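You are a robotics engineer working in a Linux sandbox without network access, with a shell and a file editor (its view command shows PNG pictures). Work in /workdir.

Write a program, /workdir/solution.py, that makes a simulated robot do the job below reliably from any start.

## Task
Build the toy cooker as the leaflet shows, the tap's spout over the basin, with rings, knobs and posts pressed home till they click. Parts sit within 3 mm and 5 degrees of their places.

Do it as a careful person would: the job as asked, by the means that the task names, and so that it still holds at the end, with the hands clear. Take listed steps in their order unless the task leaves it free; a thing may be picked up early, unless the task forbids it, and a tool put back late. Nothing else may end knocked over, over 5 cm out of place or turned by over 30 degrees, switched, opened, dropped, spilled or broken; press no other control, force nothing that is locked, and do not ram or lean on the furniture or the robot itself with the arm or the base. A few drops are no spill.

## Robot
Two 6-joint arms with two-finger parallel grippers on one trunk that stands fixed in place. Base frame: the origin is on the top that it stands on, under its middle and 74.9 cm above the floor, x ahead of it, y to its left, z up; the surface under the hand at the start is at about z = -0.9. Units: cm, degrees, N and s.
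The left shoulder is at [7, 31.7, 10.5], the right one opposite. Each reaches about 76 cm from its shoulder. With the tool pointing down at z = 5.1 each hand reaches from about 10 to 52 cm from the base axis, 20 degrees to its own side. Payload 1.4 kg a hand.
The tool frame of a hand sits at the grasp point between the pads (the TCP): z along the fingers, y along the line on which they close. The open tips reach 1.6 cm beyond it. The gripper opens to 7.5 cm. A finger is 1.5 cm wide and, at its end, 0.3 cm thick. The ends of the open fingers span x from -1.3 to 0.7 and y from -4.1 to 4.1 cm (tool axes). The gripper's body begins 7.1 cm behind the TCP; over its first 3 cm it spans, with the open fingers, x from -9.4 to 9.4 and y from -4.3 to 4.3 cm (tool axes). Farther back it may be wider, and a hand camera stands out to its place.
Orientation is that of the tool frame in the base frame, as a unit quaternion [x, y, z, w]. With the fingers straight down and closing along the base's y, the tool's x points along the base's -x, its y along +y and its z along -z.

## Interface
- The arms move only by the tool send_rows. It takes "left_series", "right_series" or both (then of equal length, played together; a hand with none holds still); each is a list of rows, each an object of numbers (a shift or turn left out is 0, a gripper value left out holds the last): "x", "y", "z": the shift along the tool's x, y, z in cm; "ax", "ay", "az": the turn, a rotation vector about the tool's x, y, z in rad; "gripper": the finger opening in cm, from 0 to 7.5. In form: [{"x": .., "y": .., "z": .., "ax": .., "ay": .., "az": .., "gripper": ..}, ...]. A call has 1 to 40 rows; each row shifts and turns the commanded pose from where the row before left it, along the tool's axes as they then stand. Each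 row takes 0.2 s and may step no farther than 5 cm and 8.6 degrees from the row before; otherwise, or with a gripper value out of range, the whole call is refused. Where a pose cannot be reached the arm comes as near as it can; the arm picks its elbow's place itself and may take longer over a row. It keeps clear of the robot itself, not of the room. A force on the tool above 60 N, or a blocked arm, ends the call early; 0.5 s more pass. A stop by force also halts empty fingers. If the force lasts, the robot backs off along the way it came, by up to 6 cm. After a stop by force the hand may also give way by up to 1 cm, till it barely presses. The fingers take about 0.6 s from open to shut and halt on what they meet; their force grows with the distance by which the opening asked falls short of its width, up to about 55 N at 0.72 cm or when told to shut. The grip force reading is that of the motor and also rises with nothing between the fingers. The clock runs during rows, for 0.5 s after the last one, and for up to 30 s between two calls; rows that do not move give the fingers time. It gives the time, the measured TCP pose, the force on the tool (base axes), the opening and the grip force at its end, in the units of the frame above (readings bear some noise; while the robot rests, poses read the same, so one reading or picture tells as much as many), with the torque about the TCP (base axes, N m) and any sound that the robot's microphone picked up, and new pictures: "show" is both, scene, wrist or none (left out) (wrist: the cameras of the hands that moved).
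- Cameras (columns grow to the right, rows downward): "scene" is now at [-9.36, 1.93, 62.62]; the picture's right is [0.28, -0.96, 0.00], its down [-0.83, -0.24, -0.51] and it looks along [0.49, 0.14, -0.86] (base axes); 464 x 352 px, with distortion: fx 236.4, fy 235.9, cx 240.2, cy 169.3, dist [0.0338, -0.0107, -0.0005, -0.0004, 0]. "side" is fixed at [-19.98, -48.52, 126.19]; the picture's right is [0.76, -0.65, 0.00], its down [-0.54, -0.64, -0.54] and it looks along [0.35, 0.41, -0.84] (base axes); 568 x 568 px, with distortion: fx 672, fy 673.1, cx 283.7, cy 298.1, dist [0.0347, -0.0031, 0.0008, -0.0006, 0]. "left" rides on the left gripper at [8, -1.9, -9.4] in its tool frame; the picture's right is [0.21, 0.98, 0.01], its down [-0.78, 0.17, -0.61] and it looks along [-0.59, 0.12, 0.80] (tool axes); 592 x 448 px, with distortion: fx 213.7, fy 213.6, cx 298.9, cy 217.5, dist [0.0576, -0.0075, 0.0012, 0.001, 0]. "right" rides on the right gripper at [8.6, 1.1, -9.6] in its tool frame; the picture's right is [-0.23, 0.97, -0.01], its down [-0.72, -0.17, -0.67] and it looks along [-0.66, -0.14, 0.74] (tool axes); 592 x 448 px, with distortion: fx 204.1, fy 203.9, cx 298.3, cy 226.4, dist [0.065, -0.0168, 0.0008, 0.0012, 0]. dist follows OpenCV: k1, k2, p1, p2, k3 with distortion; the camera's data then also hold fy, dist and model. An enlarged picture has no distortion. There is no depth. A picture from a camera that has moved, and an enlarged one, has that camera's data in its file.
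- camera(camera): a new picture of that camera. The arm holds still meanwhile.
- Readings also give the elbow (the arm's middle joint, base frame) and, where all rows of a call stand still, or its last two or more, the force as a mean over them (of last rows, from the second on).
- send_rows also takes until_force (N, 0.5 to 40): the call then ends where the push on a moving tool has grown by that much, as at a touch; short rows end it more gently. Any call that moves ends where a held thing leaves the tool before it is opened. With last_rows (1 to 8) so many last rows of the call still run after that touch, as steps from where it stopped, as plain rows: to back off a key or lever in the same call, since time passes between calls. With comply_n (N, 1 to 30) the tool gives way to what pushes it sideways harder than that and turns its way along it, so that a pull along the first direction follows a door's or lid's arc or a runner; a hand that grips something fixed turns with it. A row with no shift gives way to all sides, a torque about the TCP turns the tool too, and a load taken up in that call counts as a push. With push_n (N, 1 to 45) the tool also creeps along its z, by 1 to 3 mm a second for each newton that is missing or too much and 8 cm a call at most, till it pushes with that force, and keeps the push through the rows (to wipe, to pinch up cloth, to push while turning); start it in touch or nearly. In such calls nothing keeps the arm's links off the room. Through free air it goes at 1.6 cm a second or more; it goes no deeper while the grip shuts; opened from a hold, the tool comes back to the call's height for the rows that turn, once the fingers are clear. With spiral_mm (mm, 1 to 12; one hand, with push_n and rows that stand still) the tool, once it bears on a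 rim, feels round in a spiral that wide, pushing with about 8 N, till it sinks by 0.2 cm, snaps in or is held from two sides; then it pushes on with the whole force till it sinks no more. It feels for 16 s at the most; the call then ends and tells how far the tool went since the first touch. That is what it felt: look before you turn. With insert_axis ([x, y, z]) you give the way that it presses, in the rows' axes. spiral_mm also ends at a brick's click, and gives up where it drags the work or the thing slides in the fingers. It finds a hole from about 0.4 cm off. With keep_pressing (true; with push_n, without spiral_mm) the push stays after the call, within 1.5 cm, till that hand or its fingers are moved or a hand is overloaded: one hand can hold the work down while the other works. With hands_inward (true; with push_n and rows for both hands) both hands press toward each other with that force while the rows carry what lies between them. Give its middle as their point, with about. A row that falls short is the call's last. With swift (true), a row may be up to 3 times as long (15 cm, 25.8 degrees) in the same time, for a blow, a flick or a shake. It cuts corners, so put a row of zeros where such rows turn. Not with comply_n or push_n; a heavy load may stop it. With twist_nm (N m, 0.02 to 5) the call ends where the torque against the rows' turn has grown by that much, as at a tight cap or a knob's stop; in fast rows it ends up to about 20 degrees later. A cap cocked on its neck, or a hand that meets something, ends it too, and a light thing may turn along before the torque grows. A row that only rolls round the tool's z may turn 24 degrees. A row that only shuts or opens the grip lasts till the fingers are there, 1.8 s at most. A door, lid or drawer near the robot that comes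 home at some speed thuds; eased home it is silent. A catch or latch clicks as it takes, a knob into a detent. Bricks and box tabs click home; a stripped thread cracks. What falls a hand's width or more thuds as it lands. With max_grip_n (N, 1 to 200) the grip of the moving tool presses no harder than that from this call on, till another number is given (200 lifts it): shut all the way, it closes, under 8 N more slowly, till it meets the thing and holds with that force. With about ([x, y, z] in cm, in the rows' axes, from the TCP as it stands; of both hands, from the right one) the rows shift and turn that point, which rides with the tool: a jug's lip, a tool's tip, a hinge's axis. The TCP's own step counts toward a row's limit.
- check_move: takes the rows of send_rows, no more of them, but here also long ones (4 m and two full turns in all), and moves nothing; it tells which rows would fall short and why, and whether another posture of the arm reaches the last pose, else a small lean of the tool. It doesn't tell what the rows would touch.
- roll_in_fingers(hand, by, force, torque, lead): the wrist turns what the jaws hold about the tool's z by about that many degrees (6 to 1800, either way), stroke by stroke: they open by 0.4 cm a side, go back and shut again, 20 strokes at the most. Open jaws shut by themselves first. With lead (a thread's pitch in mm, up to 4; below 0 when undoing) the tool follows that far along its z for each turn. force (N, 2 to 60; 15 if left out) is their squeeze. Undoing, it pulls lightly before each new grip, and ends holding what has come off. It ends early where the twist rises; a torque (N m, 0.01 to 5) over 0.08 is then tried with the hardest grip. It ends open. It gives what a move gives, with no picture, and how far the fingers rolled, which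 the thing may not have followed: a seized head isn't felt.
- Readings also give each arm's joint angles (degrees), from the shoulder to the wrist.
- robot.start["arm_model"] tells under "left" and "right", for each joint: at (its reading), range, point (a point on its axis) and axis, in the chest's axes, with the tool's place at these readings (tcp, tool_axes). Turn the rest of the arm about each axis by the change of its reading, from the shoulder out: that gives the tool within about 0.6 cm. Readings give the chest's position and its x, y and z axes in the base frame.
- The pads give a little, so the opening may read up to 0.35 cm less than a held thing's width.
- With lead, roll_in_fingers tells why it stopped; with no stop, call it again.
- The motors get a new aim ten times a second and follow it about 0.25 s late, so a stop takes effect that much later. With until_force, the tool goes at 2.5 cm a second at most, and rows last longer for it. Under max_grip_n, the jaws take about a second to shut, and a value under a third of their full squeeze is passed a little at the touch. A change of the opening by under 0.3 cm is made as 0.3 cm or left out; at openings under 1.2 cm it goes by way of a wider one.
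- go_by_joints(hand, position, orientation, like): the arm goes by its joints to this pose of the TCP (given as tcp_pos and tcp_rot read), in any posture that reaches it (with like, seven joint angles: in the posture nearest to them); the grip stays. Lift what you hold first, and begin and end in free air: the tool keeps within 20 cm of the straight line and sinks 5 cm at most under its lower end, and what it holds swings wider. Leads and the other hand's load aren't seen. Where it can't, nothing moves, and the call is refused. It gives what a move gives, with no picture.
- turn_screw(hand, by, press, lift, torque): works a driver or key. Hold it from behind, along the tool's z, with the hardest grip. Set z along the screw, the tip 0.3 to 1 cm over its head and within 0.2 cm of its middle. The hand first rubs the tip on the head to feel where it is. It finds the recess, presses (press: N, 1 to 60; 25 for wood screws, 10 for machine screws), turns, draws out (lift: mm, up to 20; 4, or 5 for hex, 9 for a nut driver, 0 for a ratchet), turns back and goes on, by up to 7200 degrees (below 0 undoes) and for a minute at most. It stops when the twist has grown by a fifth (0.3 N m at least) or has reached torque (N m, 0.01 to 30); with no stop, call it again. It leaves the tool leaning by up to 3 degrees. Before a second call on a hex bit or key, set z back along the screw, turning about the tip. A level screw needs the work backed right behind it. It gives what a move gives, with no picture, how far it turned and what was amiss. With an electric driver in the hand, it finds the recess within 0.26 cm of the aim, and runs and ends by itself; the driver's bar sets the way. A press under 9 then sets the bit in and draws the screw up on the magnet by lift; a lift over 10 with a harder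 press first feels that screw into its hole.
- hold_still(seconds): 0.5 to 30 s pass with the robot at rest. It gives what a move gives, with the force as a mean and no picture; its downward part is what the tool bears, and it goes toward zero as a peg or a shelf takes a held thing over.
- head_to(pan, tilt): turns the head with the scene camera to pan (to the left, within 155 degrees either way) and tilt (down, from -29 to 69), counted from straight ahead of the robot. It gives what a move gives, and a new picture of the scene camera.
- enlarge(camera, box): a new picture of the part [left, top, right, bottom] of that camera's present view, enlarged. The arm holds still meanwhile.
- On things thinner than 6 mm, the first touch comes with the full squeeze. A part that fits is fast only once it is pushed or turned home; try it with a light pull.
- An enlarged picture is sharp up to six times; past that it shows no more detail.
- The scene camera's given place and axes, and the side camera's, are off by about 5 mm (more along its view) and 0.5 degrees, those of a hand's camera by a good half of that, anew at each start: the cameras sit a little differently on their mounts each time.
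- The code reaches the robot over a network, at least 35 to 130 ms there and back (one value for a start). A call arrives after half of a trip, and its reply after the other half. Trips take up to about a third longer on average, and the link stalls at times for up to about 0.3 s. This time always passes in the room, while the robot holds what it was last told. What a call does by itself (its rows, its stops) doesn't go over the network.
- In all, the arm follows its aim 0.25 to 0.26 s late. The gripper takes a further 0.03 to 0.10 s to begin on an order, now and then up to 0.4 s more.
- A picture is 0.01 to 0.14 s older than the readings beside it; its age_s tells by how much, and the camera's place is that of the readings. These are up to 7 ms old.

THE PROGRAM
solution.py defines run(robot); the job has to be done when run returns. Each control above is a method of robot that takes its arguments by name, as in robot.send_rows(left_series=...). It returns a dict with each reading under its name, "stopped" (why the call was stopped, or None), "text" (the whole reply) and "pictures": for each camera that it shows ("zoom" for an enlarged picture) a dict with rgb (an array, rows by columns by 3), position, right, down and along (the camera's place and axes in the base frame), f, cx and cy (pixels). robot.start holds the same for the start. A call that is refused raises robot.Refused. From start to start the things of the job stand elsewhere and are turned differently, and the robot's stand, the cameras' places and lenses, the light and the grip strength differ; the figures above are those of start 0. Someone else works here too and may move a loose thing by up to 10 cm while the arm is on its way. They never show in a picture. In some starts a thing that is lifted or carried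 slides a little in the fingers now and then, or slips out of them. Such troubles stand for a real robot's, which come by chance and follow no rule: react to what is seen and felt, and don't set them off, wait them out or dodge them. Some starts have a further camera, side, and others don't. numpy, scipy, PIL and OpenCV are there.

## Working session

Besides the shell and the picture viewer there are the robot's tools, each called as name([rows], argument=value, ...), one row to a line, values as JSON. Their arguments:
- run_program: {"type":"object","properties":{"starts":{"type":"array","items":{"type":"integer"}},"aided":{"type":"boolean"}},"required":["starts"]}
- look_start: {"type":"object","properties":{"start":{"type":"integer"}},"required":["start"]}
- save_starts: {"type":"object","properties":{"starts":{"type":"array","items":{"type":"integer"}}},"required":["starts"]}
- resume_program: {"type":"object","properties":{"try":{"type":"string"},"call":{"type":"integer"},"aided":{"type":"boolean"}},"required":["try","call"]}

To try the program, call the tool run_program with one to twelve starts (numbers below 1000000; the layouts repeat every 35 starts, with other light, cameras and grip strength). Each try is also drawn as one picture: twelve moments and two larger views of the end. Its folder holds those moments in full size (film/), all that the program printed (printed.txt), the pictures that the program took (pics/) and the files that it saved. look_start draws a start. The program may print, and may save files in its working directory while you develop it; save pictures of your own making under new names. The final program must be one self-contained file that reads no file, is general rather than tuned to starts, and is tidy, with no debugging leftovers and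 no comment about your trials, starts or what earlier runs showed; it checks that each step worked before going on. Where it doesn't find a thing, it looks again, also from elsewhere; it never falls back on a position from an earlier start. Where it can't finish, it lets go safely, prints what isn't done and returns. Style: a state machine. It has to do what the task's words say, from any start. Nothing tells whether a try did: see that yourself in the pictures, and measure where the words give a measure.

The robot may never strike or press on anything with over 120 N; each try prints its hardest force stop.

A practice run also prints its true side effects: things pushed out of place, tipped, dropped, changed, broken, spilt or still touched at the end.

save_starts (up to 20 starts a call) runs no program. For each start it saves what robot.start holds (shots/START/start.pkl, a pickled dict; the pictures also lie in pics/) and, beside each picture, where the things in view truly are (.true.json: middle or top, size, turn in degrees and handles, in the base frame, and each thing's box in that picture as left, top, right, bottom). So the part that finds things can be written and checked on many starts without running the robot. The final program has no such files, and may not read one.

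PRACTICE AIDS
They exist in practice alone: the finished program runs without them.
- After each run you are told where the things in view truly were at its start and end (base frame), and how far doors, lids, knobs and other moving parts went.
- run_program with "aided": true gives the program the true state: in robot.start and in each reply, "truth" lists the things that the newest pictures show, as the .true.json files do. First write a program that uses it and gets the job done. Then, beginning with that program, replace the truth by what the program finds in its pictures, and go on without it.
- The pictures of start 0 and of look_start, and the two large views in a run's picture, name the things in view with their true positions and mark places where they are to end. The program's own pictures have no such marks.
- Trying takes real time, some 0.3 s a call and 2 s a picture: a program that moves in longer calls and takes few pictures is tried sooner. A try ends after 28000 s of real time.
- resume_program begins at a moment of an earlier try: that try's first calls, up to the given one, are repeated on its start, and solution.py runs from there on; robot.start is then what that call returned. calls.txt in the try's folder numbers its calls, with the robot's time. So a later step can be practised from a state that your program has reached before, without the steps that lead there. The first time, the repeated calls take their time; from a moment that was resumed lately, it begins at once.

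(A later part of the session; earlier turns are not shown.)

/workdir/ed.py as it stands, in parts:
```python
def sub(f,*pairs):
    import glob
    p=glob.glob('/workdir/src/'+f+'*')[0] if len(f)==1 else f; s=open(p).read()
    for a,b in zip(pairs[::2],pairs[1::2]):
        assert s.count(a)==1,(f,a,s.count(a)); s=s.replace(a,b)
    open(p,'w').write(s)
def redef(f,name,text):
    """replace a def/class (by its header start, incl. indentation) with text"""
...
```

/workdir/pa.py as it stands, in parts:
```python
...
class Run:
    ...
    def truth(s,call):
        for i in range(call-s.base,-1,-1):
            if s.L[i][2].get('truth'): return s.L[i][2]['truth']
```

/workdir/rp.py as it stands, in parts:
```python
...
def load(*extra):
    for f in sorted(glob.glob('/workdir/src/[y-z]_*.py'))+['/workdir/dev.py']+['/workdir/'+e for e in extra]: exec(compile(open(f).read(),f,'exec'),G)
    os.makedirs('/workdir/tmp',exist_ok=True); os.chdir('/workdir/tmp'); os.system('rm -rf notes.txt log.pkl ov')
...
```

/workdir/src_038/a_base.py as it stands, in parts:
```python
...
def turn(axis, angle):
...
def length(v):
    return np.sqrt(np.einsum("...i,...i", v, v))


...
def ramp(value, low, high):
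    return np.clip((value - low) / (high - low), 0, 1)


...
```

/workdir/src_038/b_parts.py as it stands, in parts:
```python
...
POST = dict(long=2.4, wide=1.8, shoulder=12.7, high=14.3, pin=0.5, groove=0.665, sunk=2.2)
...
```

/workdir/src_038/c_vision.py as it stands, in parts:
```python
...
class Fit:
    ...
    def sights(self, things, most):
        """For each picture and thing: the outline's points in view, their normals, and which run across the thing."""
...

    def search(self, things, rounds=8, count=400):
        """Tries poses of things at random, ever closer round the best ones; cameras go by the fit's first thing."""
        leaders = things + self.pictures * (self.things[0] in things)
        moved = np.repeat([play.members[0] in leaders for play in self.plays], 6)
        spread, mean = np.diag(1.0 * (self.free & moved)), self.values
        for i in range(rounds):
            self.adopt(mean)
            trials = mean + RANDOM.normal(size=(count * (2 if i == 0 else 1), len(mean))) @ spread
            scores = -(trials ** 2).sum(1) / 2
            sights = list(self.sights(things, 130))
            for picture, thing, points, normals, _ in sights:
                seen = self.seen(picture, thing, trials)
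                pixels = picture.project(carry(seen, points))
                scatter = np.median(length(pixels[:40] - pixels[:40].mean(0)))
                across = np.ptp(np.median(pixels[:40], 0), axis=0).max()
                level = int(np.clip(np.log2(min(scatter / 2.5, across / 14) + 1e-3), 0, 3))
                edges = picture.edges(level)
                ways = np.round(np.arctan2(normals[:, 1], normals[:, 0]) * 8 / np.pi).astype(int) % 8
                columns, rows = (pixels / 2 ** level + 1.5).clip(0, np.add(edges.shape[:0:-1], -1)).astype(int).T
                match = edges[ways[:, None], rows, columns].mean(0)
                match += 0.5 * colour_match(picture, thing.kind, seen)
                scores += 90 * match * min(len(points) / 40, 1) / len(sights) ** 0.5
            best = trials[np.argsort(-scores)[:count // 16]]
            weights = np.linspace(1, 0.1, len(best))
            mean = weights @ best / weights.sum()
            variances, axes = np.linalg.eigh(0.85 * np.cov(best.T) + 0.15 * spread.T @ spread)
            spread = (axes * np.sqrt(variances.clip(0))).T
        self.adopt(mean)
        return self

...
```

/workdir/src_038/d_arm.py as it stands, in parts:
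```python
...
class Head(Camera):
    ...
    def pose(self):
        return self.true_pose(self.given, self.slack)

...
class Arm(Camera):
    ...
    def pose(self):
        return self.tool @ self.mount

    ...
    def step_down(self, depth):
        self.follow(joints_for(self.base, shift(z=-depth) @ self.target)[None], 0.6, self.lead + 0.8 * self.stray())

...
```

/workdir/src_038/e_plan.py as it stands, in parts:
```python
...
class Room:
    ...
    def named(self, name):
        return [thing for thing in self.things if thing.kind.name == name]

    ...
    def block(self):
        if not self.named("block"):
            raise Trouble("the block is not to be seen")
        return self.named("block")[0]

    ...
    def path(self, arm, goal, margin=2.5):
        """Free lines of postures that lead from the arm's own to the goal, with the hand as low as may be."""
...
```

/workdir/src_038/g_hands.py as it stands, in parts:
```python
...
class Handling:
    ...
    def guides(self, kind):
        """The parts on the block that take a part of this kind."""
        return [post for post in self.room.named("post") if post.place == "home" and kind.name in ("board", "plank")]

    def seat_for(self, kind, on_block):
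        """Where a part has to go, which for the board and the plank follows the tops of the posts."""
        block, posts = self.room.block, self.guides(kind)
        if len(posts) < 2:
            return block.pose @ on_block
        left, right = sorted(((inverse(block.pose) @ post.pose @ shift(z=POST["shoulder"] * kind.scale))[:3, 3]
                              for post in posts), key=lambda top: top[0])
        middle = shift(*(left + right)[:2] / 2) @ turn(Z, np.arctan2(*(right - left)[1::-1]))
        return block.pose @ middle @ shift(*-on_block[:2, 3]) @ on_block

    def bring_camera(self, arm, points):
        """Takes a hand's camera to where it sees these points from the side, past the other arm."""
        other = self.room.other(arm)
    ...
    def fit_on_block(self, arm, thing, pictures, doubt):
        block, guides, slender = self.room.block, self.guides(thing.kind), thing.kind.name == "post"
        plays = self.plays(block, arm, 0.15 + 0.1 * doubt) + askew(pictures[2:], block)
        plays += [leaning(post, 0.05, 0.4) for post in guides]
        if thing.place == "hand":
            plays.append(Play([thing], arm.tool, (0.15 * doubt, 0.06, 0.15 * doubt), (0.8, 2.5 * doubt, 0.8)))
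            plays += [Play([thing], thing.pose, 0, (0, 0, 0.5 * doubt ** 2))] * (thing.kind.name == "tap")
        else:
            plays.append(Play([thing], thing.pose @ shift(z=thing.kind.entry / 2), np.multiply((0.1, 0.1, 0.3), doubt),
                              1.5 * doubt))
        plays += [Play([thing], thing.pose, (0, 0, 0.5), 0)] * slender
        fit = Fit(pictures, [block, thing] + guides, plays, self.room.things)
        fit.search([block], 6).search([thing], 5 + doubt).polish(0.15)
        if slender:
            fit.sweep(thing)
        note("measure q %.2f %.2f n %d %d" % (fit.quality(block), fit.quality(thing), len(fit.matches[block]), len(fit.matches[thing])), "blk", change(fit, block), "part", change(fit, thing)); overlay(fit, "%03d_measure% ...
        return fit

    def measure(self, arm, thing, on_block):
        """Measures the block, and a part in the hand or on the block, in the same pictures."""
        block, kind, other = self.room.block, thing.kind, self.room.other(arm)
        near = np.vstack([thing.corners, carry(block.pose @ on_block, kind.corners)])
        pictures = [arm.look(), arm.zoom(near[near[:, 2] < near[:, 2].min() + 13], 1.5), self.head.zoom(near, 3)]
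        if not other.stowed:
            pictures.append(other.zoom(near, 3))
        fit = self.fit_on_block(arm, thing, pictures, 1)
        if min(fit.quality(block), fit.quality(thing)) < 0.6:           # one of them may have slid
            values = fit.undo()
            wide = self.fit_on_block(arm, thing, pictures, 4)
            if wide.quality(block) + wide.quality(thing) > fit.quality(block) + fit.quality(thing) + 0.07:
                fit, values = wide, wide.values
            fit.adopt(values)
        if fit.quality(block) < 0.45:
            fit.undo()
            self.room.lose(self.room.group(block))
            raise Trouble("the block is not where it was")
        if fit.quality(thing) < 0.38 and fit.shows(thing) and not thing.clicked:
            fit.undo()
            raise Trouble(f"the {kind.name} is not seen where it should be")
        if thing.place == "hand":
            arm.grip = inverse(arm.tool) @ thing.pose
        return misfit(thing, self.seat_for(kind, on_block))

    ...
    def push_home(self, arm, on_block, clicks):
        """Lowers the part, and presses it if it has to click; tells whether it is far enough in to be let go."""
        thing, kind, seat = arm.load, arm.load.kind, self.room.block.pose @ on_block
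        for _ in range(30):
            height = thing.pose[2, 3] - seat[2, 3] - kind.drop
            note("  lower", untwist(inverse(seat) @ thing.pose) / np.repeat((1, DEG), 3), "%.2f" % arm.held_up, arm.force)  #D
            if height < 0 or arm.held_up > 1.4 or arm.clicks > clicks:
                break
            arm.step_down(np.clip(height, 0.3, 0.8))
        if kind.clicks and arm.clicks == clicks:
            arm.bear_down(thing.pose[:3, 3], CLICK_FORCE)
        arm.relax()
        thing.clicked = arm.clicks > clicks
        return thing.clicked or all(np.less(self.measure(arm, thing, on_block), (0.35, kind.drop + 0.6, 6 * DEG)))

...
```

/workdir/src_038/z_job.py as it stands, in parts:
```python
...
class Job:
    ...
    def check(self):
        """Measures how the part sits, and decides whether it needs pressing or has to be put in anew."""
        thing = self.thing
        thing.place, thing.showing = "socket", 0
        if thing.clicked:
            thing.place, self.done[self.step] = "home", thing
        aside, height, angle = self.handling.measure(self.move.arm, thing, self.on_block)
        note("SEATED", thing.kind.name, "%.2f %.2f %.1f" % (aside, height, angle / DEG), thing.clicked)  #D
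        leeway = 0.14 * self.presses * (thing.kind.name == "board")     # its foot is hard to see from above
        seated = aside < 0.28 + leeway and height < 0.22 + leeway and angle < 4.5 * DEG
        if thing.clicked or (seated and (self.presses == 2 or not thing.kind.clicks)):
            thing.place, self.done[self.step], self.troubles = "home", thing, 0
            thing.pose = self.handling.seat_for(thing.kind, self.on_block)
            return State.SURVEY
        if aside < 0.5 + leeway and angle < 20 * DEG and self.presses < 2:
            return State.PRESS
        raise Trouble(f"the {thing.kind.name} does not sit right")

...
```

View /workdir/v/a.png

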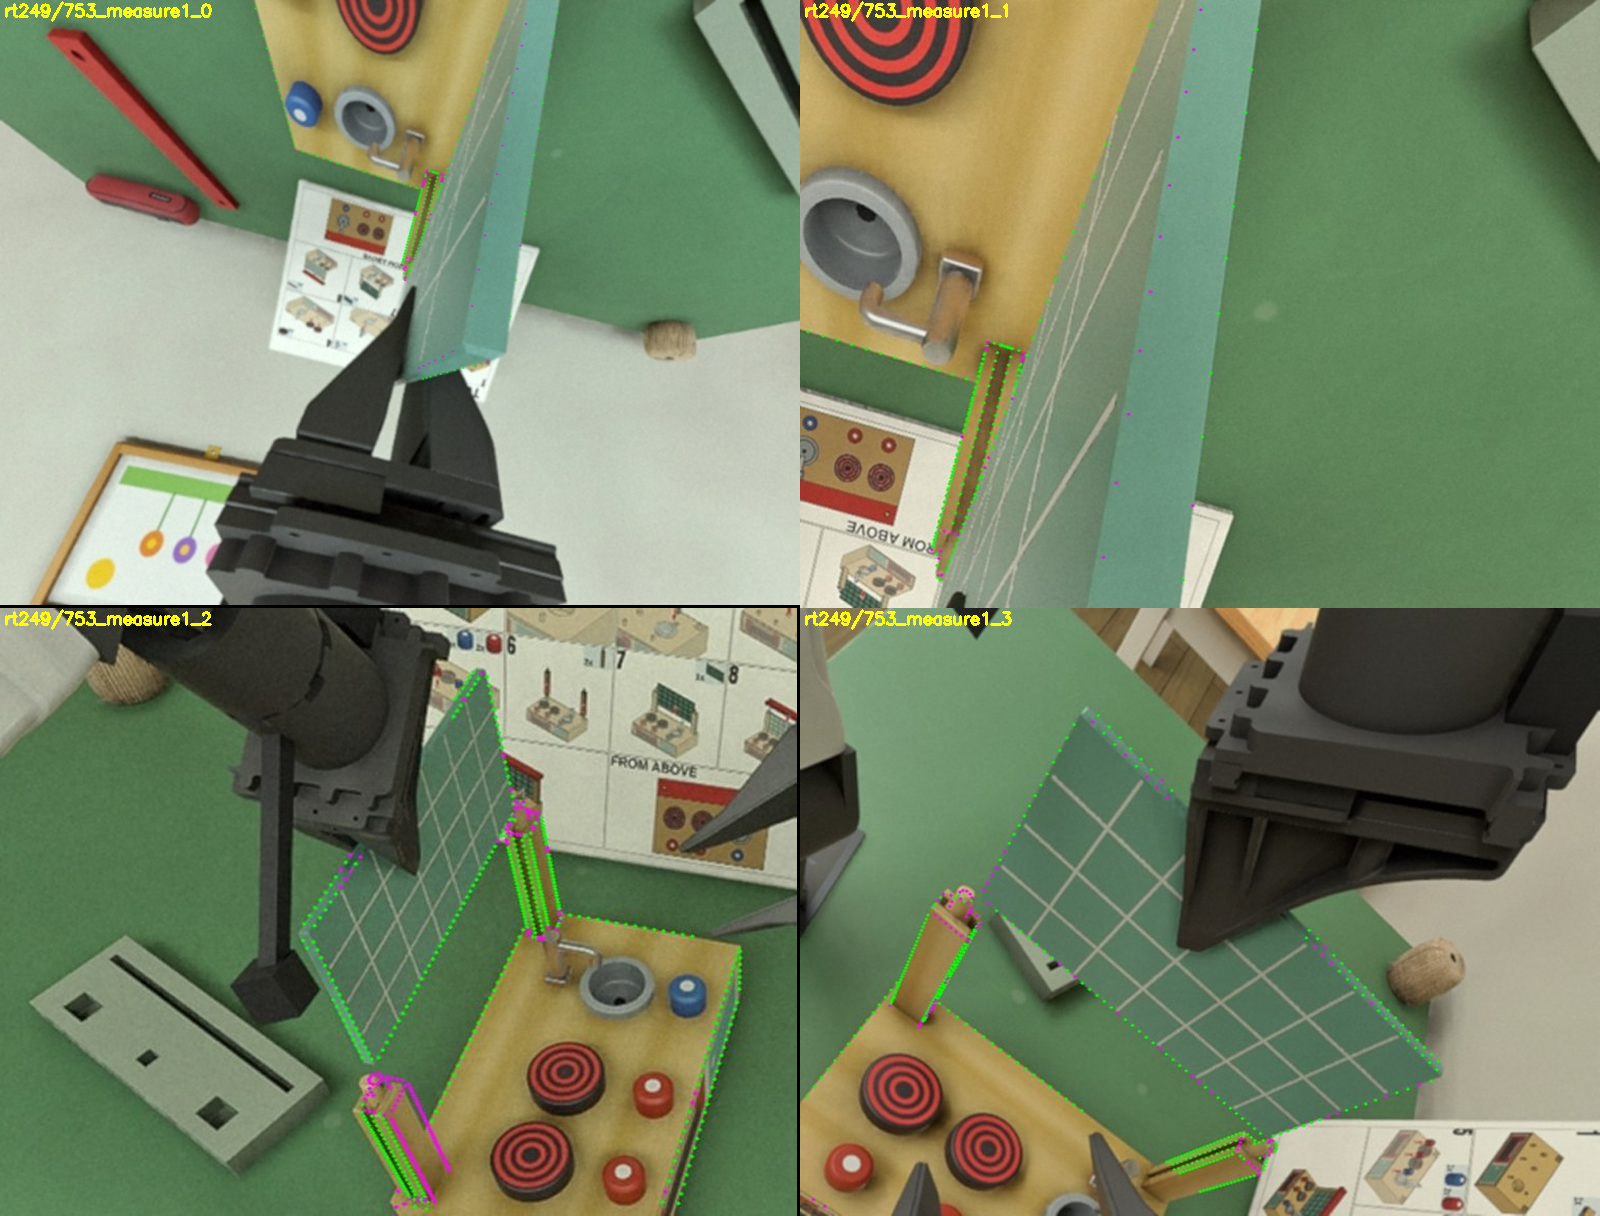

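```bash
cd /workdir && d=runs/038_start249/ov; ./mm 3 600 $d/716_measure1_0.jpg $d/716_measure1_2.jpg $d/720_measure1_2.jpg; grep -n "def leaning" -A6 src/*.py; grep -n "def sliding" -A6 src/*.py;  ./py <<'E'
from pa import *
R=Run('037_start233')
print([t for t in R.truth(len(R.L)-1) if 'post' in t['name'] or 'block' in t['name']])
import glob
load()
inverse,shift=G['inverse'],G['shift']
for d in sorted(glob.glob('/workdir/runs/03[678]_*')):
    fs=sorted(glob.glob(d+'/st/*.pkl')); out=[]
    for f in fs:
        if not f.endswith(('CHECK.pkl','RECOVER.pkl')): continue
        if int(os.path.basename(f)[:4])<550: continue
        j=G['restore'](f,None)
        if j.thing.kind.name in('board','plank'):
            s=j.room.block.kind.scale
            tops=sorted([((inverse(j.room.block.pose)@p.pose@shift(z=12.7*s))[:2,3]) for p in j.room.named('post')],key=lambda t:t[0])
            out.append(j.thing.kind.name[0]+str(np.r_[tops[0]-np.array([-11.8,6.9])*s,tops[1]-np.array([11.8,6.9])*s].round(2)))
    print(d[-12:],*out[:3])
E
```

```text
src/f_survey.py:24:def leaning(thing, reach, degrees):
src/f_survey.py-25-    """The play of a part that stands loosely in a slot."""
src/f_survey.py-26-    return Play([thing], thing.pose @ shift(z=0.8), (reach, reach, reach / 3),
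src/f_survey.py-27-                (degrees, 0.1, 0.3) if thing.kind.name == "board" else degrees)
src/f_survey.py-28-
src/f_survey.py-29-
src/f_survey.py-30-class Finder:
src/f_survey.py:17:def sliding(things, reach, degrees, height=0.1):
src/f_survey.py-18-    """The play of things that stand on the table as one; a part that has fallen may lie aslant on something."""
src/f_survey.py-19-    upright, slant = things[0].kind.round and abs(things[0].pose[2, 2]) > 0.9, 3 * things[0].fallen
src/f_survey.py-20-    return Play(things, shift(*things[0].middle), (reach, reach, height + slant / 20),
src/f_survey.py-21-                (slant, slant, 0 if upright else degrees))
src/f_survey.py-22-
src/f_survey.py-23-
[{'name': 'toy cooker block', 'centre': [26.1, 10.8, 3.5], 'size': [25.1, 15.8, 7.2], 'yaw': -175.0, 'tilt': 0, 'foot_top_z': [0.0, 7.1]}, {'name': 'grooved post', 'centre': [37.6, 5.3, 10.6], 'size': [2.2, 1.7, 13.3], 'yaw': 5.0, 'tilt': 0, 'foot_top_z': [4.0, 17.3]}, {'name': 'grooved post', 'centre': [15.7, 3.5, 10.6], 'size': [2.2, 1.7, 13.3], 'yaw': 5.0, 'tilt': 0, 'foot_top_z': [4.0, 17.3]}]
036_start216 b[ 0.02  0.05  0.02 -0.09] p[0.03 0.02 0.08 0.  ]
036_start222 b[ 0.02 -0.01  0.02 -0.08] p[-0.    0.05  0.04 -0.  ] p[-0.02  0.07  0.02  0.02]
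036_start223 b[ 0.01  0.02 -0.01  0.05] p[-0.02  0.03  0.02  0.09]
036_start224 b[-0.01 -0.02 -0.07  0.  ] p[-0.06 -0.05 -0.07  0.02]
036_start225 b[ 0.   -0.03 -0.06 -0.05] p[-0.01 -0.06  0.03  0.02]
036_start226 b[-0.04 -0.04 -0.08 -0.04] p[-0.02  0.01 -0.06 -0.04]
036_start227 b[ 0.11 -0.06 -0.04 -0.  ] p[ 0.09 -0.06 -0.02 -0.03] b[ 0.04 -0.05 -0.03 -0.02]
036_start228 b[0.08 0.01 0.03 0.01] p[ 0.08 -0.02  0.01  0.01]
036_start229 b[-0.05 -0.07 -0.03 -0.01] p[-0.06 -0.02 -0.02  0.01]
036_start230 b[-0.01  0.07  0.01 -0.01] p[-0.01  0.09  0.05 -0.05]
036_start231 b[ 0.01 -0.01 -0.07  0.04] b[ 0.01 -0.02 -0.08  0.02] p[ 0.06  0.   -0.03  0.02]
036_start232 b[ 0.06 -0.11 -0.03  0.02] p[-0.03 -0.08  0.01  0.04]
037_start233 b[ 0.07 -0.05  0.01 -0.01] p[ 0.07 -0.07  0.    0.02]
037_start234 b[ 0.   -0.03 -0.01  0.08] p[0.03 0.01 0.07 0.06]
037_start235 b[-0.05 -0.01 -0.05 -0.03] p[ 0.02 -0.03  0.02 -0.02] b[ 0.02 -0.03  0.03 -0.03]
037_start236 b[ 0.01 -0.02 -0.05 -0.02] p[-0.03 -0.09 -0.04 -0.08]
037_start237 b[ 0.05 -0.03  0.03 -0.02] p[ 0.06 -0.14 -0.03 -0.21]
037_start238 b[ 0.03  0.05 -0.03  0.04] p[-0.05  0.02  0.09 -0.08]
037_start239 b[ 0.03 -0.08 -0.05  0.  ] b[-0.01 -0.07 -0.09 -0.04] b[ 0.01 -0.04 -0.03 -0.03]
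037_start240 b[ 0.07 -0.06  0.    0.01] p[ 0.08 -0.07 -0.01 -0.01]
037_start241 b[ 0.04  0.01 -0.    0.  ] p[-0.   -0.    0.01  0.02]
037_start242 b[ 0.04  0.01  0.   -0.01] p[ 0.02  0.03  0.04 -0.02] b[ 0.03  0.03  0.06 -0.02]
037_start243 b[ 0.04 -0.04 -0.   -0.03] p[ 0.   -0.03 -0.   -0.01]
037_start244
038_start245 b[0.05 0.01 0.02 0.  ] p[0.01 0.03 0.01 0.04]
038_start246 b[ 0.03  0.   -0.01 -0.  ] p[ 0.02  0.03 -0.04  0.02]
038_start247 b[0.05 0.03 0.03 0.05] p[-0.01  0.02  0.03  0.04]
038_start248 b[-0.02 -0.02 -0.09  0.04] p[ 0.   -0.04 -0.07  0.04]
038_start249 b[ 0.04 -0.51 -0.06 -0.02] b[-0.12 -0.76 -0.   -0.02] b[-0.17 -0.85 -0.02 -0.02]
038_start250 b[-0.04 -0.02 -0.02 -0.03] p[ 0.04 -0.11  0.18  0.04]
038_start251 b[ 0.03  0.08 -0.01  0.03] b[ 0.04  0.05 -0.04  0.04] p[-0.03  0.07  0.04  0.07]
038_start252 b[-0.06 -0.05 -0.04  0.02] p[-0.07 -0.08 -0.02 -0.01]
038_start253 b[ 0.01  0.04 -0.06  0.08] p[-0.04 -0.   -0.07  0.1 ]
038_start254 b[-0.02 -0.02 -0.07 -0.02] p[-0.07 -0.06 -0.04  0.02]
038_start255 b[-0.1  -0.06 -0.13 -0.03] p[-0.02  0.01 -0.13 -0.02]
038_start256 b[ 0.05 -0.02 -0.01 -0.  ] p[ 0.06 -0.03 -0.07 -0.  ]
```

View /workdir/v/a.png

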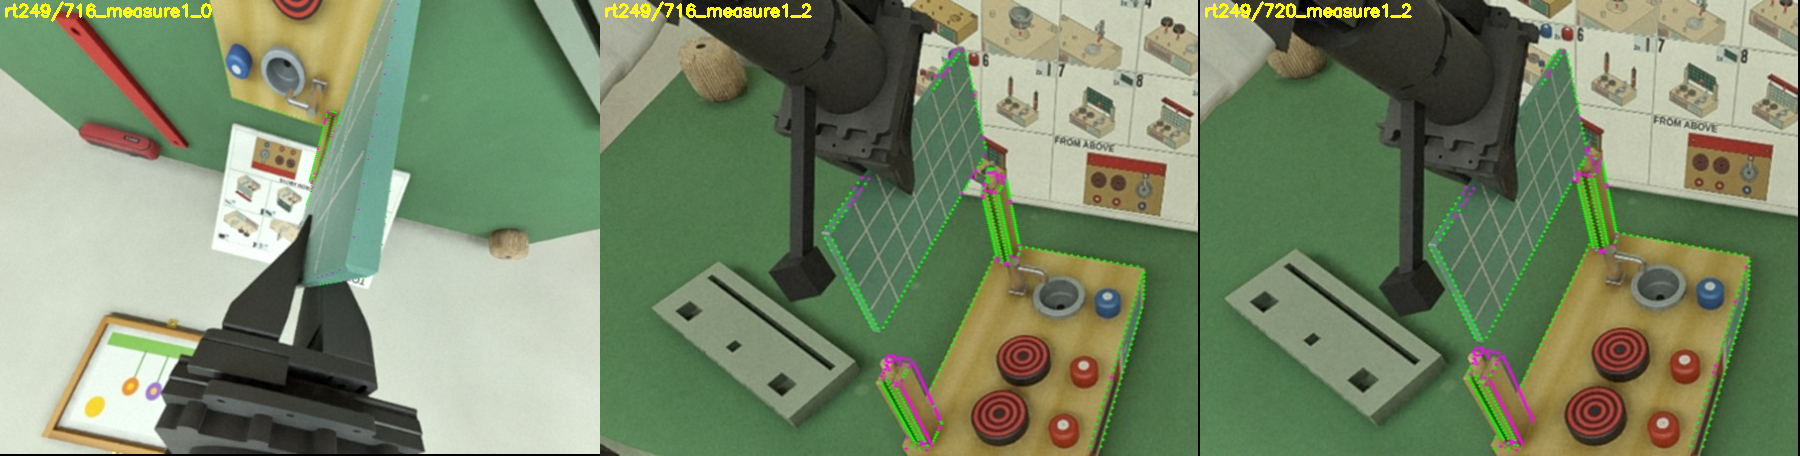

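```bash
cd /workdir && awk -F'[][ ]' '$2>=1490' runs/038_start249/notes.txt | grep -v "review\|confirm\|  lower\|  push\|enter\|urge" | cut -c1-150 | tail -52; sed -n '/CHOSE/,/SEATED tap/p' runs/038_start256/notes.txt | grep -v "review\|confirm\|  lower\|  push\|enter\|urge\|== \(SURVEY\|REVIEW\|ARRANGE\|CHOOSE\)" | cut -c1-140 | head -70
```

```text
[1498 174] == REVIEW
[1498 174] == ARRANGE
[1498 174] == CHOOSE
[1498 174] == PLACE
[1503 174] measure q 0.71 0.70 n 187 244 blk [ 0.1   0.03  0.02 -0.04 -0.01  0.24] part [-0.    0.01 -0.04 -0.01 -0.09  0.09]
[1508 175] measure q 0.71 0.73 n 242 254 blk [-0.    0.03 -0.03  0.04  0.06  0.07] part [-0.02  0.05 -0.02  0.07 -0.15  0.09]
[1546 176] measure q 0.72 0.71 n 307 354 blk [-0.08 -0.07  0.    0.   -0.01 -0.18] part [ 0.04 -0.01  0.03 -0.19  0.28 -0.1 ]
[1577 177] measure q 0.66 0.72 n 367 355 blk [-0.01  0.03  0.04 -0.02 -0.02 -0.07] part [ 0.03 -0.02  0.03  0.1  -0.08  0.07]
[1611 178] measure q 0.58 0.39 n 326 335 blk [ 0.01 -0.02 -0.11  0.02  0.03 -0.13] part [ 0.06 -0.08  0.1  -0.05  0.57  0.32]
[1611 179] measure q 0.58 0.39 n 326 334 blk [ 0.03 -0.04 -0.1   0.04  0.06 -0.03] part [ 0.07 -0.07  0.09 -0.09  0.53  0.32]
[1615 179] TROUBLE out of the left arm's reach
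[1615 179] == RECOVER
[1626 179] == SURVEY
[1631 179] == REVIEW
[1631 179] == ARRANGE
[1631 179] == CHOOSE
[1631 179] == PLACE
[1639 179] == SURVEY
[1643 180] == REVIEW
[1644 180] == ARRANGE
[1644 180] == CHOOSE
[1644 180] CHOSE board 2.6 left 168 home tilt 34
[1644 180] == TAKE
[1649 180] locate board q 0.77 c 0.56 [-0.03 -0.04 -0.02 -0.03 -0.   -0.26] ['0.77']
[1655 181] locate board q 0.73 c 0.40 [-0.02  0.04 -0.01 -0.01 -0.03  0.02] ['0.73']
[1656 181] at grasp [0.   0.02 0.03 0.03 0.16 0.28]
[1657 181] width 0.55 0.60 [-0.01  0.04  0.08 -0.07  0.04  0.24]
[1662 181] rest stays 0.77 226 [-0.04  0.02  0.01  0.   -0.05 -0.18]
[1662 181] == PLACE
[1662 181] TROUBLE out of the left arm's reach
[1662 181] == RECOVER
[1667 181] == SURVEY
[1669 182] == REVIEW
[1669 182] == ARRANGE
[1669 182] == CHOOSE
[1669 182] == PLACE
[1669 182] TROUBLE out of the left arm's reach
[1669 182] == RECOVER
[1674 182] == SURVEY
[1676 182] == REVIEW
[1676 182] == ARRANGE
[1676 182] == CHOOSE
[1676 182] == PLACE
[1676 182] TROUBLE out of the left arm's reach
[1676 182] == RECOVER
[1681 182] == SURVEY
[1683 182] == REVIEW
[1683 182] == ARRANGE
[1683 182] == CHOOSE
[1683 182] == PLACE
[1683 182] TROUBLE out of the left arm's reach
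[1683 182] == GIVE_UP
[99 52] CHOSE basin 2.3 right 3 home tilt 24
[99 52] == TAKE
[102 53] locate basin q 0.80 c 1.00 [-0.03 -0.06 -0.01  0.    0.    0.  ] ['0.80']
[106 53] locate basin q 0.78 c 0.99 [0.02 0.01 0.02 0.   0.   0.  ] ['0.78']
[109 53] at grasp [ 0.06  0.    0.04 -0.1   0.38  0.  ]
[110 53] width 5.73 5.83 [ 0.13 -0.04  0.09  0.07  0.19 -0.03]
[112 53] == PLACE
[118 54] measure q 0.79 0.73 n 474 267 blk [ 0.    0.   -0.04 -0.11  0.05 -0.04] part [ 0.04  0.06  0.06  0.25  0.19 -0.06]
[122 54] measure q 0.80 0.75 n 450 268 blk [ 0.05  0.01  0.04  0.16  0.03 -0.04] part [-0.03 -0.02 -0.02  0.01  0.07  0.06]
[141 55] measure q 0.78 0.83 n 417 201 blk [-0.05  0.01 -0.03 -0.04 -0.04  0.03] part [ 0.06  0.17  0.02 10.79 -4.17 -0.01]
[145 55] TROUBLE out of the right arm's reach
[145 55] == RECOVER
[155 56] == PLACE
[160 56] measure q 0.73 0.74 n 486 255 blk [ 0.01  0.07  0.08  0.09 -0.07  0.26] part [ 0.04  0.03 -0.04  0.56 -0.32 -0.07]
[160 57] TROUBLE out of the right arm's reach
[160 57] == RECOVER
[170 58] == PLACE
[185 64] CHOSE basin 3.1 right 4 home tilt 32
[185 64] == TAKE
[188 64] locate basin q 0.80 c 0.90 [-0.11  0.08 -0.04  0.    0.    0.  ] ['0.80']
[192 65] locate basin q 0.80 c 0.96 [0.02 0.01 0.02 0.   0.   0.  ] ['0.80']
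[196 65] at grasp [-0.02 -0.02  0.06  0.04  0.14  0.14]
[197 65] width 5.73 5.83 [-0.08 -0.   -0.09  0.02 -0.19 -0.19]
[199 65] == PLACE
[203 65] measure q 0.78 0.75 n 516 238 blk [ 0.03 -0.1  -0.08 -0.15  0.04 -0.24] part [ 0.04 -0.01  0.07  0.36  0.06 -0.12]
[208 66] measure q 0.76 0.73 n 415 260 blk [-0.    0.    0.01 -0.    0.01 -0.07] part [-0.04  0.   -0.   -0.04  0.07  0.1 ]
[223 67] measure q 0.79 0.73 n 361 183 blk [-0.01  0.01 -0.01  0.    0.01  0.05] part [ 0.    0.04  0.01  0.42 -0.24  0.03]
[225 67] == CHECK
[229 68] measure q 0.78 0.80 n 392 215 blk [-0.01 -0.03  0.04  0.02 -0.02 -0.03] part [ 0.   -0.05  0.03  0.11  0.09 -0.03]
[229 68] SEATED basin 0.03 -0.01 0.1 False
[237 70] CHOSE tap 7.2 left 196 table tilt 60
[237 70] == TAKE
[240 70] locate tap q 0.09 c 0.83 [ 1.97  1.11  0.07 -0.    0.    2.11] ['0.11']
[240 71] locate tap q 0.07 c 0.73 [ 3.32  2.04  0.01 -0.    0.   -7.84] ['0.14']
[240 71] locate tap q 0.07 c 0.80 [ 1.94  0.97  0.06 -0.    0.    1.22] ['0.09']
[240 71] TROUBLE the tap is not where it was
[240 71] == RECOVER
[257 71]   recall tap 0.20
[258 74]   look tap [41.31 66.35] 0.00
[260 76]   look tap [36.2  74.52] 0.27
[262 78]   look tap [-12.81  38.78] 0.17
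[263 78]   look tap [-15.88  42.86] 0.00
[263 78] == EXPLORE
[266 78]   recall tap 0.30
[267 81]   look tap [-15.88  72.47] 0.10
[268 83]   look tap [18.84 62.26] 0.24
[270 84]   look tap [ 78.07 -21.47] 0.01
[272 86]   look tap [20.89 64.31] 0.23
[277 87]   recall tap 0.15
[278 89]   look tap [ 78.07 -21.47] 0.01
[279 91]   look tap [52.54 -4.11] 0.28
[280 93]   look tap [ 75.01 -21.47] 0.01
[281 94]   look tap [72.97 -4.11] 0.02
[285 96]   look tap [-24.05  72.47] 0.08
[286 97]   look tap [60.71 53.07] 0.00
[287 98]   look tap [-10.77  74.52] 0.12
[288 98]   look tap [57.65 54.09] 0.00
[291 100]   look tap [46.42 73.5 ] 0.09
[292 102]   look tap [30.08 83.71] 0.06
[293 103]   look tap [46.42 76.56] 0.05
[294 104]   look tap [58.67 63.28] 0.00
[297 105]   look tap [42.33 -8.2 ] 0.00
[298 106]   look tap [-15.88  16.31] 0.00
[299 106]   look tap [-14.86  21.42] 0.00
[300 106]   look tap [-18.94  40.82] 0.00
[303 109]   look tap [21.91 62.26] 0.87
[303 109] FOUND tap [22.14 63.59  0.24] 0.87 [-1.    0.   -0.05] table
[307 110] CHOSE tap 16.7 left 8 table tilt 123
[307 110] == TAKE
[310 110] locate tap q 0.86 c 0.97 [-0.08  0.03 -0.02  0.   -0.   -0.52] ['0.86']
```

```bash
cd /workdir && awk -F'[][ ]' '$2>=122 && $2<=141' runs/038_start256/notes.txt | cut -c1-130;  awk -F'[][ ]' '$2>=100 && $2<=160' runs/037_start241/notes.txt | grep -v "confirm\|==" | cut -c1-130; ./mc 3 520 038_start256:121,140,141 037_start241:123,124,125
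```

```text
[122 54] measure q 0.80 0.75 n 450 268 blk [ 0.05  0.01  0.04  0.16  0.03 -0.04] part [-0.03 -0.02 -0.02  0.01  0.07  0.06]
[123 54]   enter [-0.15  0.24  0.69  0.38  0.45  0.18] -0.25 [-0.3 -0.1  0. ]
[124 54]   enter [ 0.02  0.2   0.51  0.17 -0.1   0.15] -0.38 [-0.2 -1.4 -0.9]
[125 54]   enter [ 0.02  0.2   0.47  0.15 -0.1   0.23] -0.35 [1.3 4.3 0.5]
[126 54]   enter [-0.01  0.14  0.43  0.01  0.05  0.17] -0.31 [0.3 0.6 0.5]
[127 54]   enter [ 0.    0.12  0.4  -0.08  0.1   0.27] -0.27 [0.7 2.8 0.4]
[128 54]   enter [-0.02  0.02  0.03 -0.05  0.1   0.05] -0.57 [ 1.   2.  -0.4]
[129 54]   enter [ 0.02  0.02 -0.06 -0.05 -0.07  0.06] -0.36 [0.7 2.4 1.3]
[130 54]   enter [ 0.06  0.01 -0.34 -0.05 -0.07  0.06] -0.35 [ 0.4  1.7 -0.3]
[131 54]   enter [ 0.06 -0.01 -0.53 -0.05 -0.07  0.04] -0.24 [0.8 2.6 1. ]
[131 54]   lower [ 0.06 -0.    1.34 -0.05 -0.07  0.04] -0.24 [0.8 2.6 1. ]
[132 54]   lower [-0.04 -0.01  1.11 -0.03 -0.49 -0.  ] 0.33 [ 0.4 -0.3  2.7]
[133 54]   lower [-0.27  0.01  0.74  0.04 -0.13 -0.04] 0.65 [ 0.7 -0.2  3.9]
[134 54]   lower [-0.26  0.01  0.73  0.05 -0.13 -0.04] 0.97 [-0.6 -1.2  3.5]
[135 54]   lower [-0.26  0.01  0.69  0.05  0.04 -0.04] 1.25 [-1.3 -5.1  3.3]
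[136 54]   lower [-0.25  0.02  0.65  0.1   0.13 -0.02] 1.51 [-2.5 -6.9  4.1]
[141 55] measure q 0.78 0.83 n 417 201 blk [-0.05  0.01 -0.03 -0.04 -0.04  0.03] part [ 0.06  0.17  0.02 10.79 -4.17 -0.01]
[101 74] measure q 0.83 0.66 n 297 269 blk [-0.    0.03 -0.06  0.01  0.02 -0.05] part [-0.1  -0.   -0.02  0.07  0.2   0.13]
[106 75] measure q 0.86 0.74 n 307 262 blk [0.   0.02 0.05 0.03 0.03 0.01] part [-0.05  0.   -0.04 -0.07  0.11  0.06]
[107 75]   enter [0.08 0.18 0.61 0.19 0.62 0.33] -0.34 [ 0.2 -0.2  0.2]
[108 75]   enter [0.09 0.15 0.45 0.11 0.12 0.37] -0.43 [2.6 4.8 1.9]
[109 75]   enter [-0.07  0.16  0.41  0.15  0.27  0.06] -0.40 [ 0.2  1.8 -1.9]
[110 75]   enter [-0.02  0.17  0.38  0.19 -0.21  0.08] -0.37 [1.5 4.6 1.9]
[111 75]   enter [ 0.01  0.04  0.34 -0.17 -0.19  0.02] -0.34 [ 0.  -0.6 -0.3]
[112 75]   enter [ 0.03  0.06  0.32 -0.12 -0.26  0.1 ] -0.18 [0.  0.6 1. ]
[113 75]   enter [ 0.08 -0.01  0.32 -0.15 -0.35  0.01] 0.01 [-0.6  0.7  0.5]
[114 75]   enter [-0.06 -0.05  0.17 -0.16  0.07  0.02] -0.07 [0.  0.  0.3]
[115 75]   enter [-0.02 -0.06  0.16 -0.19 -0.02  0.01] 0.10 [-0.8 -0.7 -0.4]
[116 75]   enter [ 0.   -0.07 -0.11  0.11  0.02 -0.12] 0.01 [-1.  -1.6 -0.8]
[117 75]   enter [ 0.06 -0.09 -0.32  0.08 -0.07 -0.13] 0.10 [1.6 6.7 1. ]
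[118 75]   enter [ 0.01  0.03 -0.6   0.4   0.06 -0.05] 0.12 [0.2 2.7 0.5]
[118 75]   lower [ 0.01  0.03  1.13  0.4   0.06 -0.05] 0.12 [0.2 2.7 0.5]
[119 75]   lower [-0.2   0.03  0.49  0.22  0.36 -0.13] 0.23 [-0.9  0.   1.2]
[120 75]   lower [-0.13  0.03  0.31  0.18  0.11 -0.13] 0.35 [1.2 0.8 2.5]
[125 75] measure q 0.87 0.82 n 242 198 blk [ 0.1  -0.04 -0.03 -0.   -0.02 -0.07] part [ 0.18  0.04  0.08  6.47 -3.2  -0.21]
[133 76] measure q 0.88 0.77 n 292 252 blk [-0.1   0.02 -0.01  0.03  0.04  0.04] part [-0.02  0.02 -0.01  0.12 -0.09  0.02]
[134 76]   enter [-0.06  0.1   0.54 -0.17  0.09  0.01] -0.41 [0.5 4.1 1. ]
[135 76]   enter [-0.04  0.1   0.52 -0.18  0.09  0.06] -0.36 [-0.8 -1.6 -1.7]
[136 76]   enter [ 0.01  0.17  0.72  0.06 -0.11  0.08] -0.09 [3.7 6.1 2.4]
[137 76]   enter [ 0.03 -0.04  0.63  0.06  0.04 -0.08] -0.11 [-0.7  1.3  0.8]
[138 76]   enter [ 0.06 -0.05  0.43  0.06  0.04 -0.08] -0.13 [0.1 1.2 0.6]
[139 76]   enter [-0.07 -0.05 -0.09  0.07  0.45 -0.04] -0.47 [0.4 3.1 1. ]
[140 76]   enter [ 0.02 -0.08 -0.31  0.01 -0.05 -0.04] -0.39 [ 0.6  2.2 -0.4]
[141 76]   enter [ 0.04 -0.07 -0.67  0.06 -0.11 -0.03] -0.45 [0.4 2.9 2.2]
[141 76]   lower [ 0.04 -0.06  1.06  0.06 -0.11 -0.03] -0.45 [0.4 2.9 2.2]
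[142 76]   lower [ 0.01 -0.08  0.31  0.07 -0.11 -0.05] -0.52 [-3.2 -6.3 -2.3]
[147 77] measure q 0.85 0.77 n 235 206 blk [ 0.13 -0.02  0.01  0.02 -0.02 -0.17] part [ 0.07 -0.04  0.01 -0.07 -0.17 -0.06]
[152 77] measure q 0.89 0.85 n 258 252 blk [-0.15  0.01 -0.02 -0.02  0.02  0.22] part [-0.14  0.   -0.06 -0.07  0.19  0.22]
[152 78] SEATED basin 0.03 -0.04 0.2 False
[160 78]   review basin 0.72 0.00
[160 81] CHOSE tap 10.2 left 51 socket tilt 52
```

View /workdir/v/a.png

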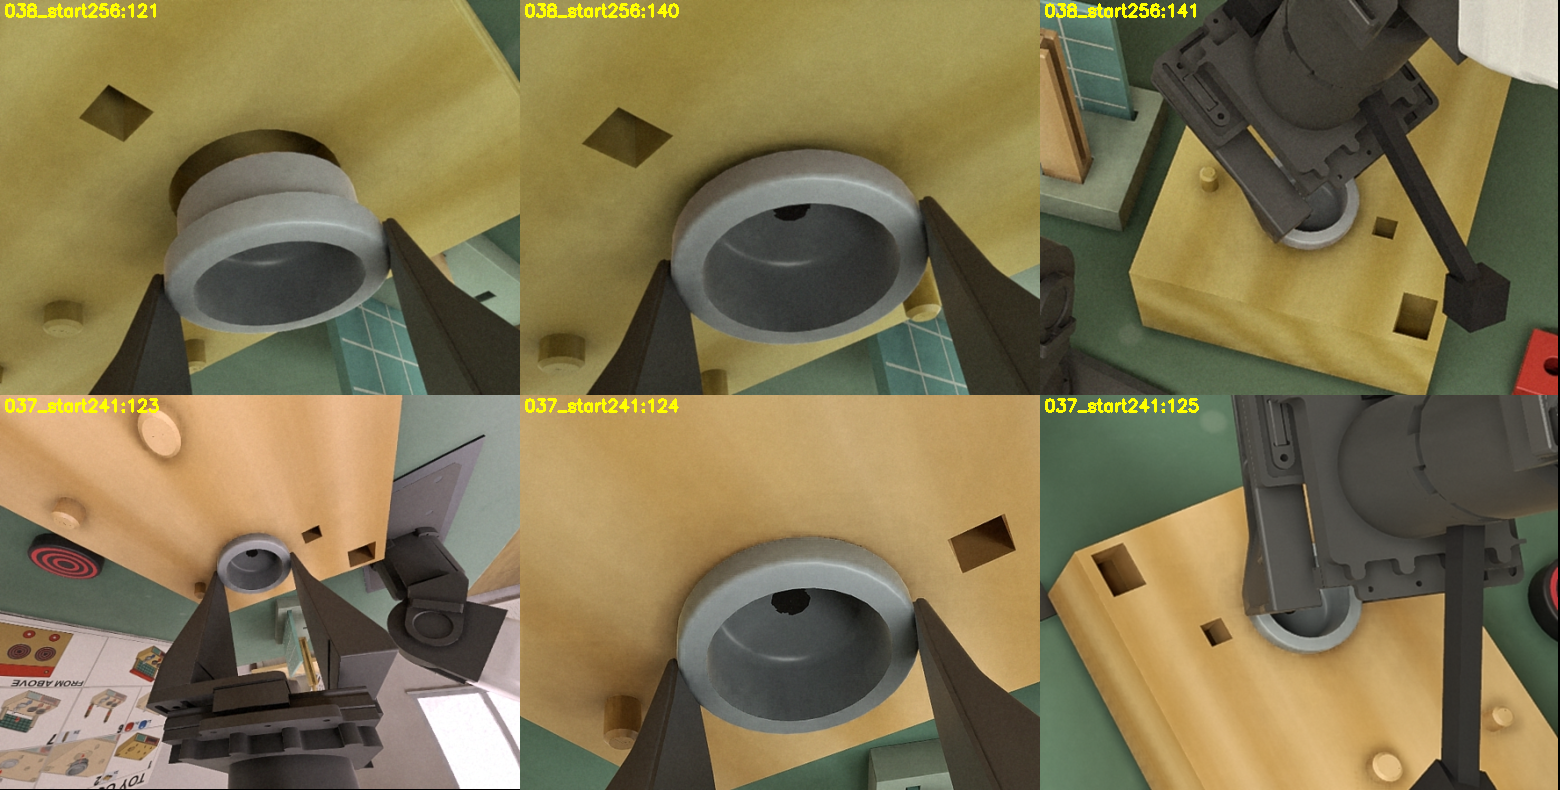

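```bash
cd /workdir && sed -n 1,45p src/e_plan.py && ./py <<'E'
from ed import *
sub('c','''    def search(self, things, rounds=8, count=400):
        """Tries poses of things at random, ever closer round the best ones; cameras go by the fit's first thing."""
''','''    def search(self, things, rounds=8, count=400, riders=()):
        """Tries poses of things, with what rides on them, at random and ever closer round the best ones.

        The cameras are searched along with the fit's first thing.
        """
''','sights = list(self.sights(things, 130))','sights = list(self.sights([*things, *riders], 130))')
redef('g','    def seat_for','''
    def seat_for(self, kind, on_block):
        """Where a part has to go; the board and the plank follow the tops of the posts, which can lean but little."""
        block, tops = self.room.block, []
        for post in sorted(self.guides(kind), key=lambda post: post.on_block[0, 3]):
            lean = (inverse(block.pose) @ post.pose @ shift(z=POST["shoulder"] * kind.scale) - post.on_block)[:2, 3]
            tops.append(post.on_block[:2, 3] + lean * ramp(length(lean), 0.28, 0.08))
        if len(tops) < 2:
            return block.pose @ on_block
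        middle = shift(*np.mean(tops, 0)) @ turn(Z, np.arctan2(*(tops[1] - tops[0])[::-1]))
        return block.pose @ middle @ shift(*-on_block[:2, 3]) @ on_block
''')
sub('g','fit.search([block], 6).search([thing], 5 + doubt)','fit.search([block], 6, riders=guides).search([thing], 5 + doubt)',
'''        fit = self.fit_on_block(arm, thing, pictures, 1)
''','''        for post in self.guides(kind):
            post.pose = block.pose @ post.on_block
        fit = self.fit_on_block(arm, thing, pictures, 1)
''','arm.step_down(np.clip(height, 0.3, 0.8))','arm.step_down(np.clip(height, 0.3, 0.8 if kind.large else 0.35))')
sub('z','''        thing.place, thing.showing = "socket", 0
''','''        thing.place, thing.on_block, thing.showing = "socket", self.on_block, 0
''')
E
```

```text
# ---------------------------------------------------------------- room and planning

class Thing:
    """One object of the toy; its place is "table" (lying loose), "rest", "socket", "hand" or "home"."""

    def __init__(self, kind, pose=np.eye(4), place="table"):
        self.kind, self.pose, self.place = kind, pose, place
        self.origin = self.goal = None                  # the spots from and to which it was last carried
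        self.haunts = []                                # the poses and places at which to look first if it is missing
        self.clicked = self.fallen = False
        self.showing, self.takes = 0, 0                 # how well the head has seen it at home; how often it was taken
        self.shunned = Counter()                        # how often each arm and grasp has failed with it

    @property
    def corners(self):
        return carry(self.pose, self.kind.corners)

    @property
    def middle(self):
        return carry(self.pose, self.kind.middle[None])[0]


def set_down(group, pose):
    """Moves a group of things as one, so that the first has this pose."""
    change = pose @ inverse(group[0].pose)
    for thing in group:
        thing.pose = change @ thing.pose
    return group


def copy_at(group, pose):
    return set_down([copy.copy(thing) for thing in group], pose)


def box_distance(points, boxes):
    out = np.full(points.shape[:-1], np.inf)
    for middle, half in boxes:
        beyond = abs(points - middle) - half
        out = np.minimum(out, length(np.maximum(beyond, 0)) + np.minimum(beyond.max(-1), 0))
    return out


class Room:
```

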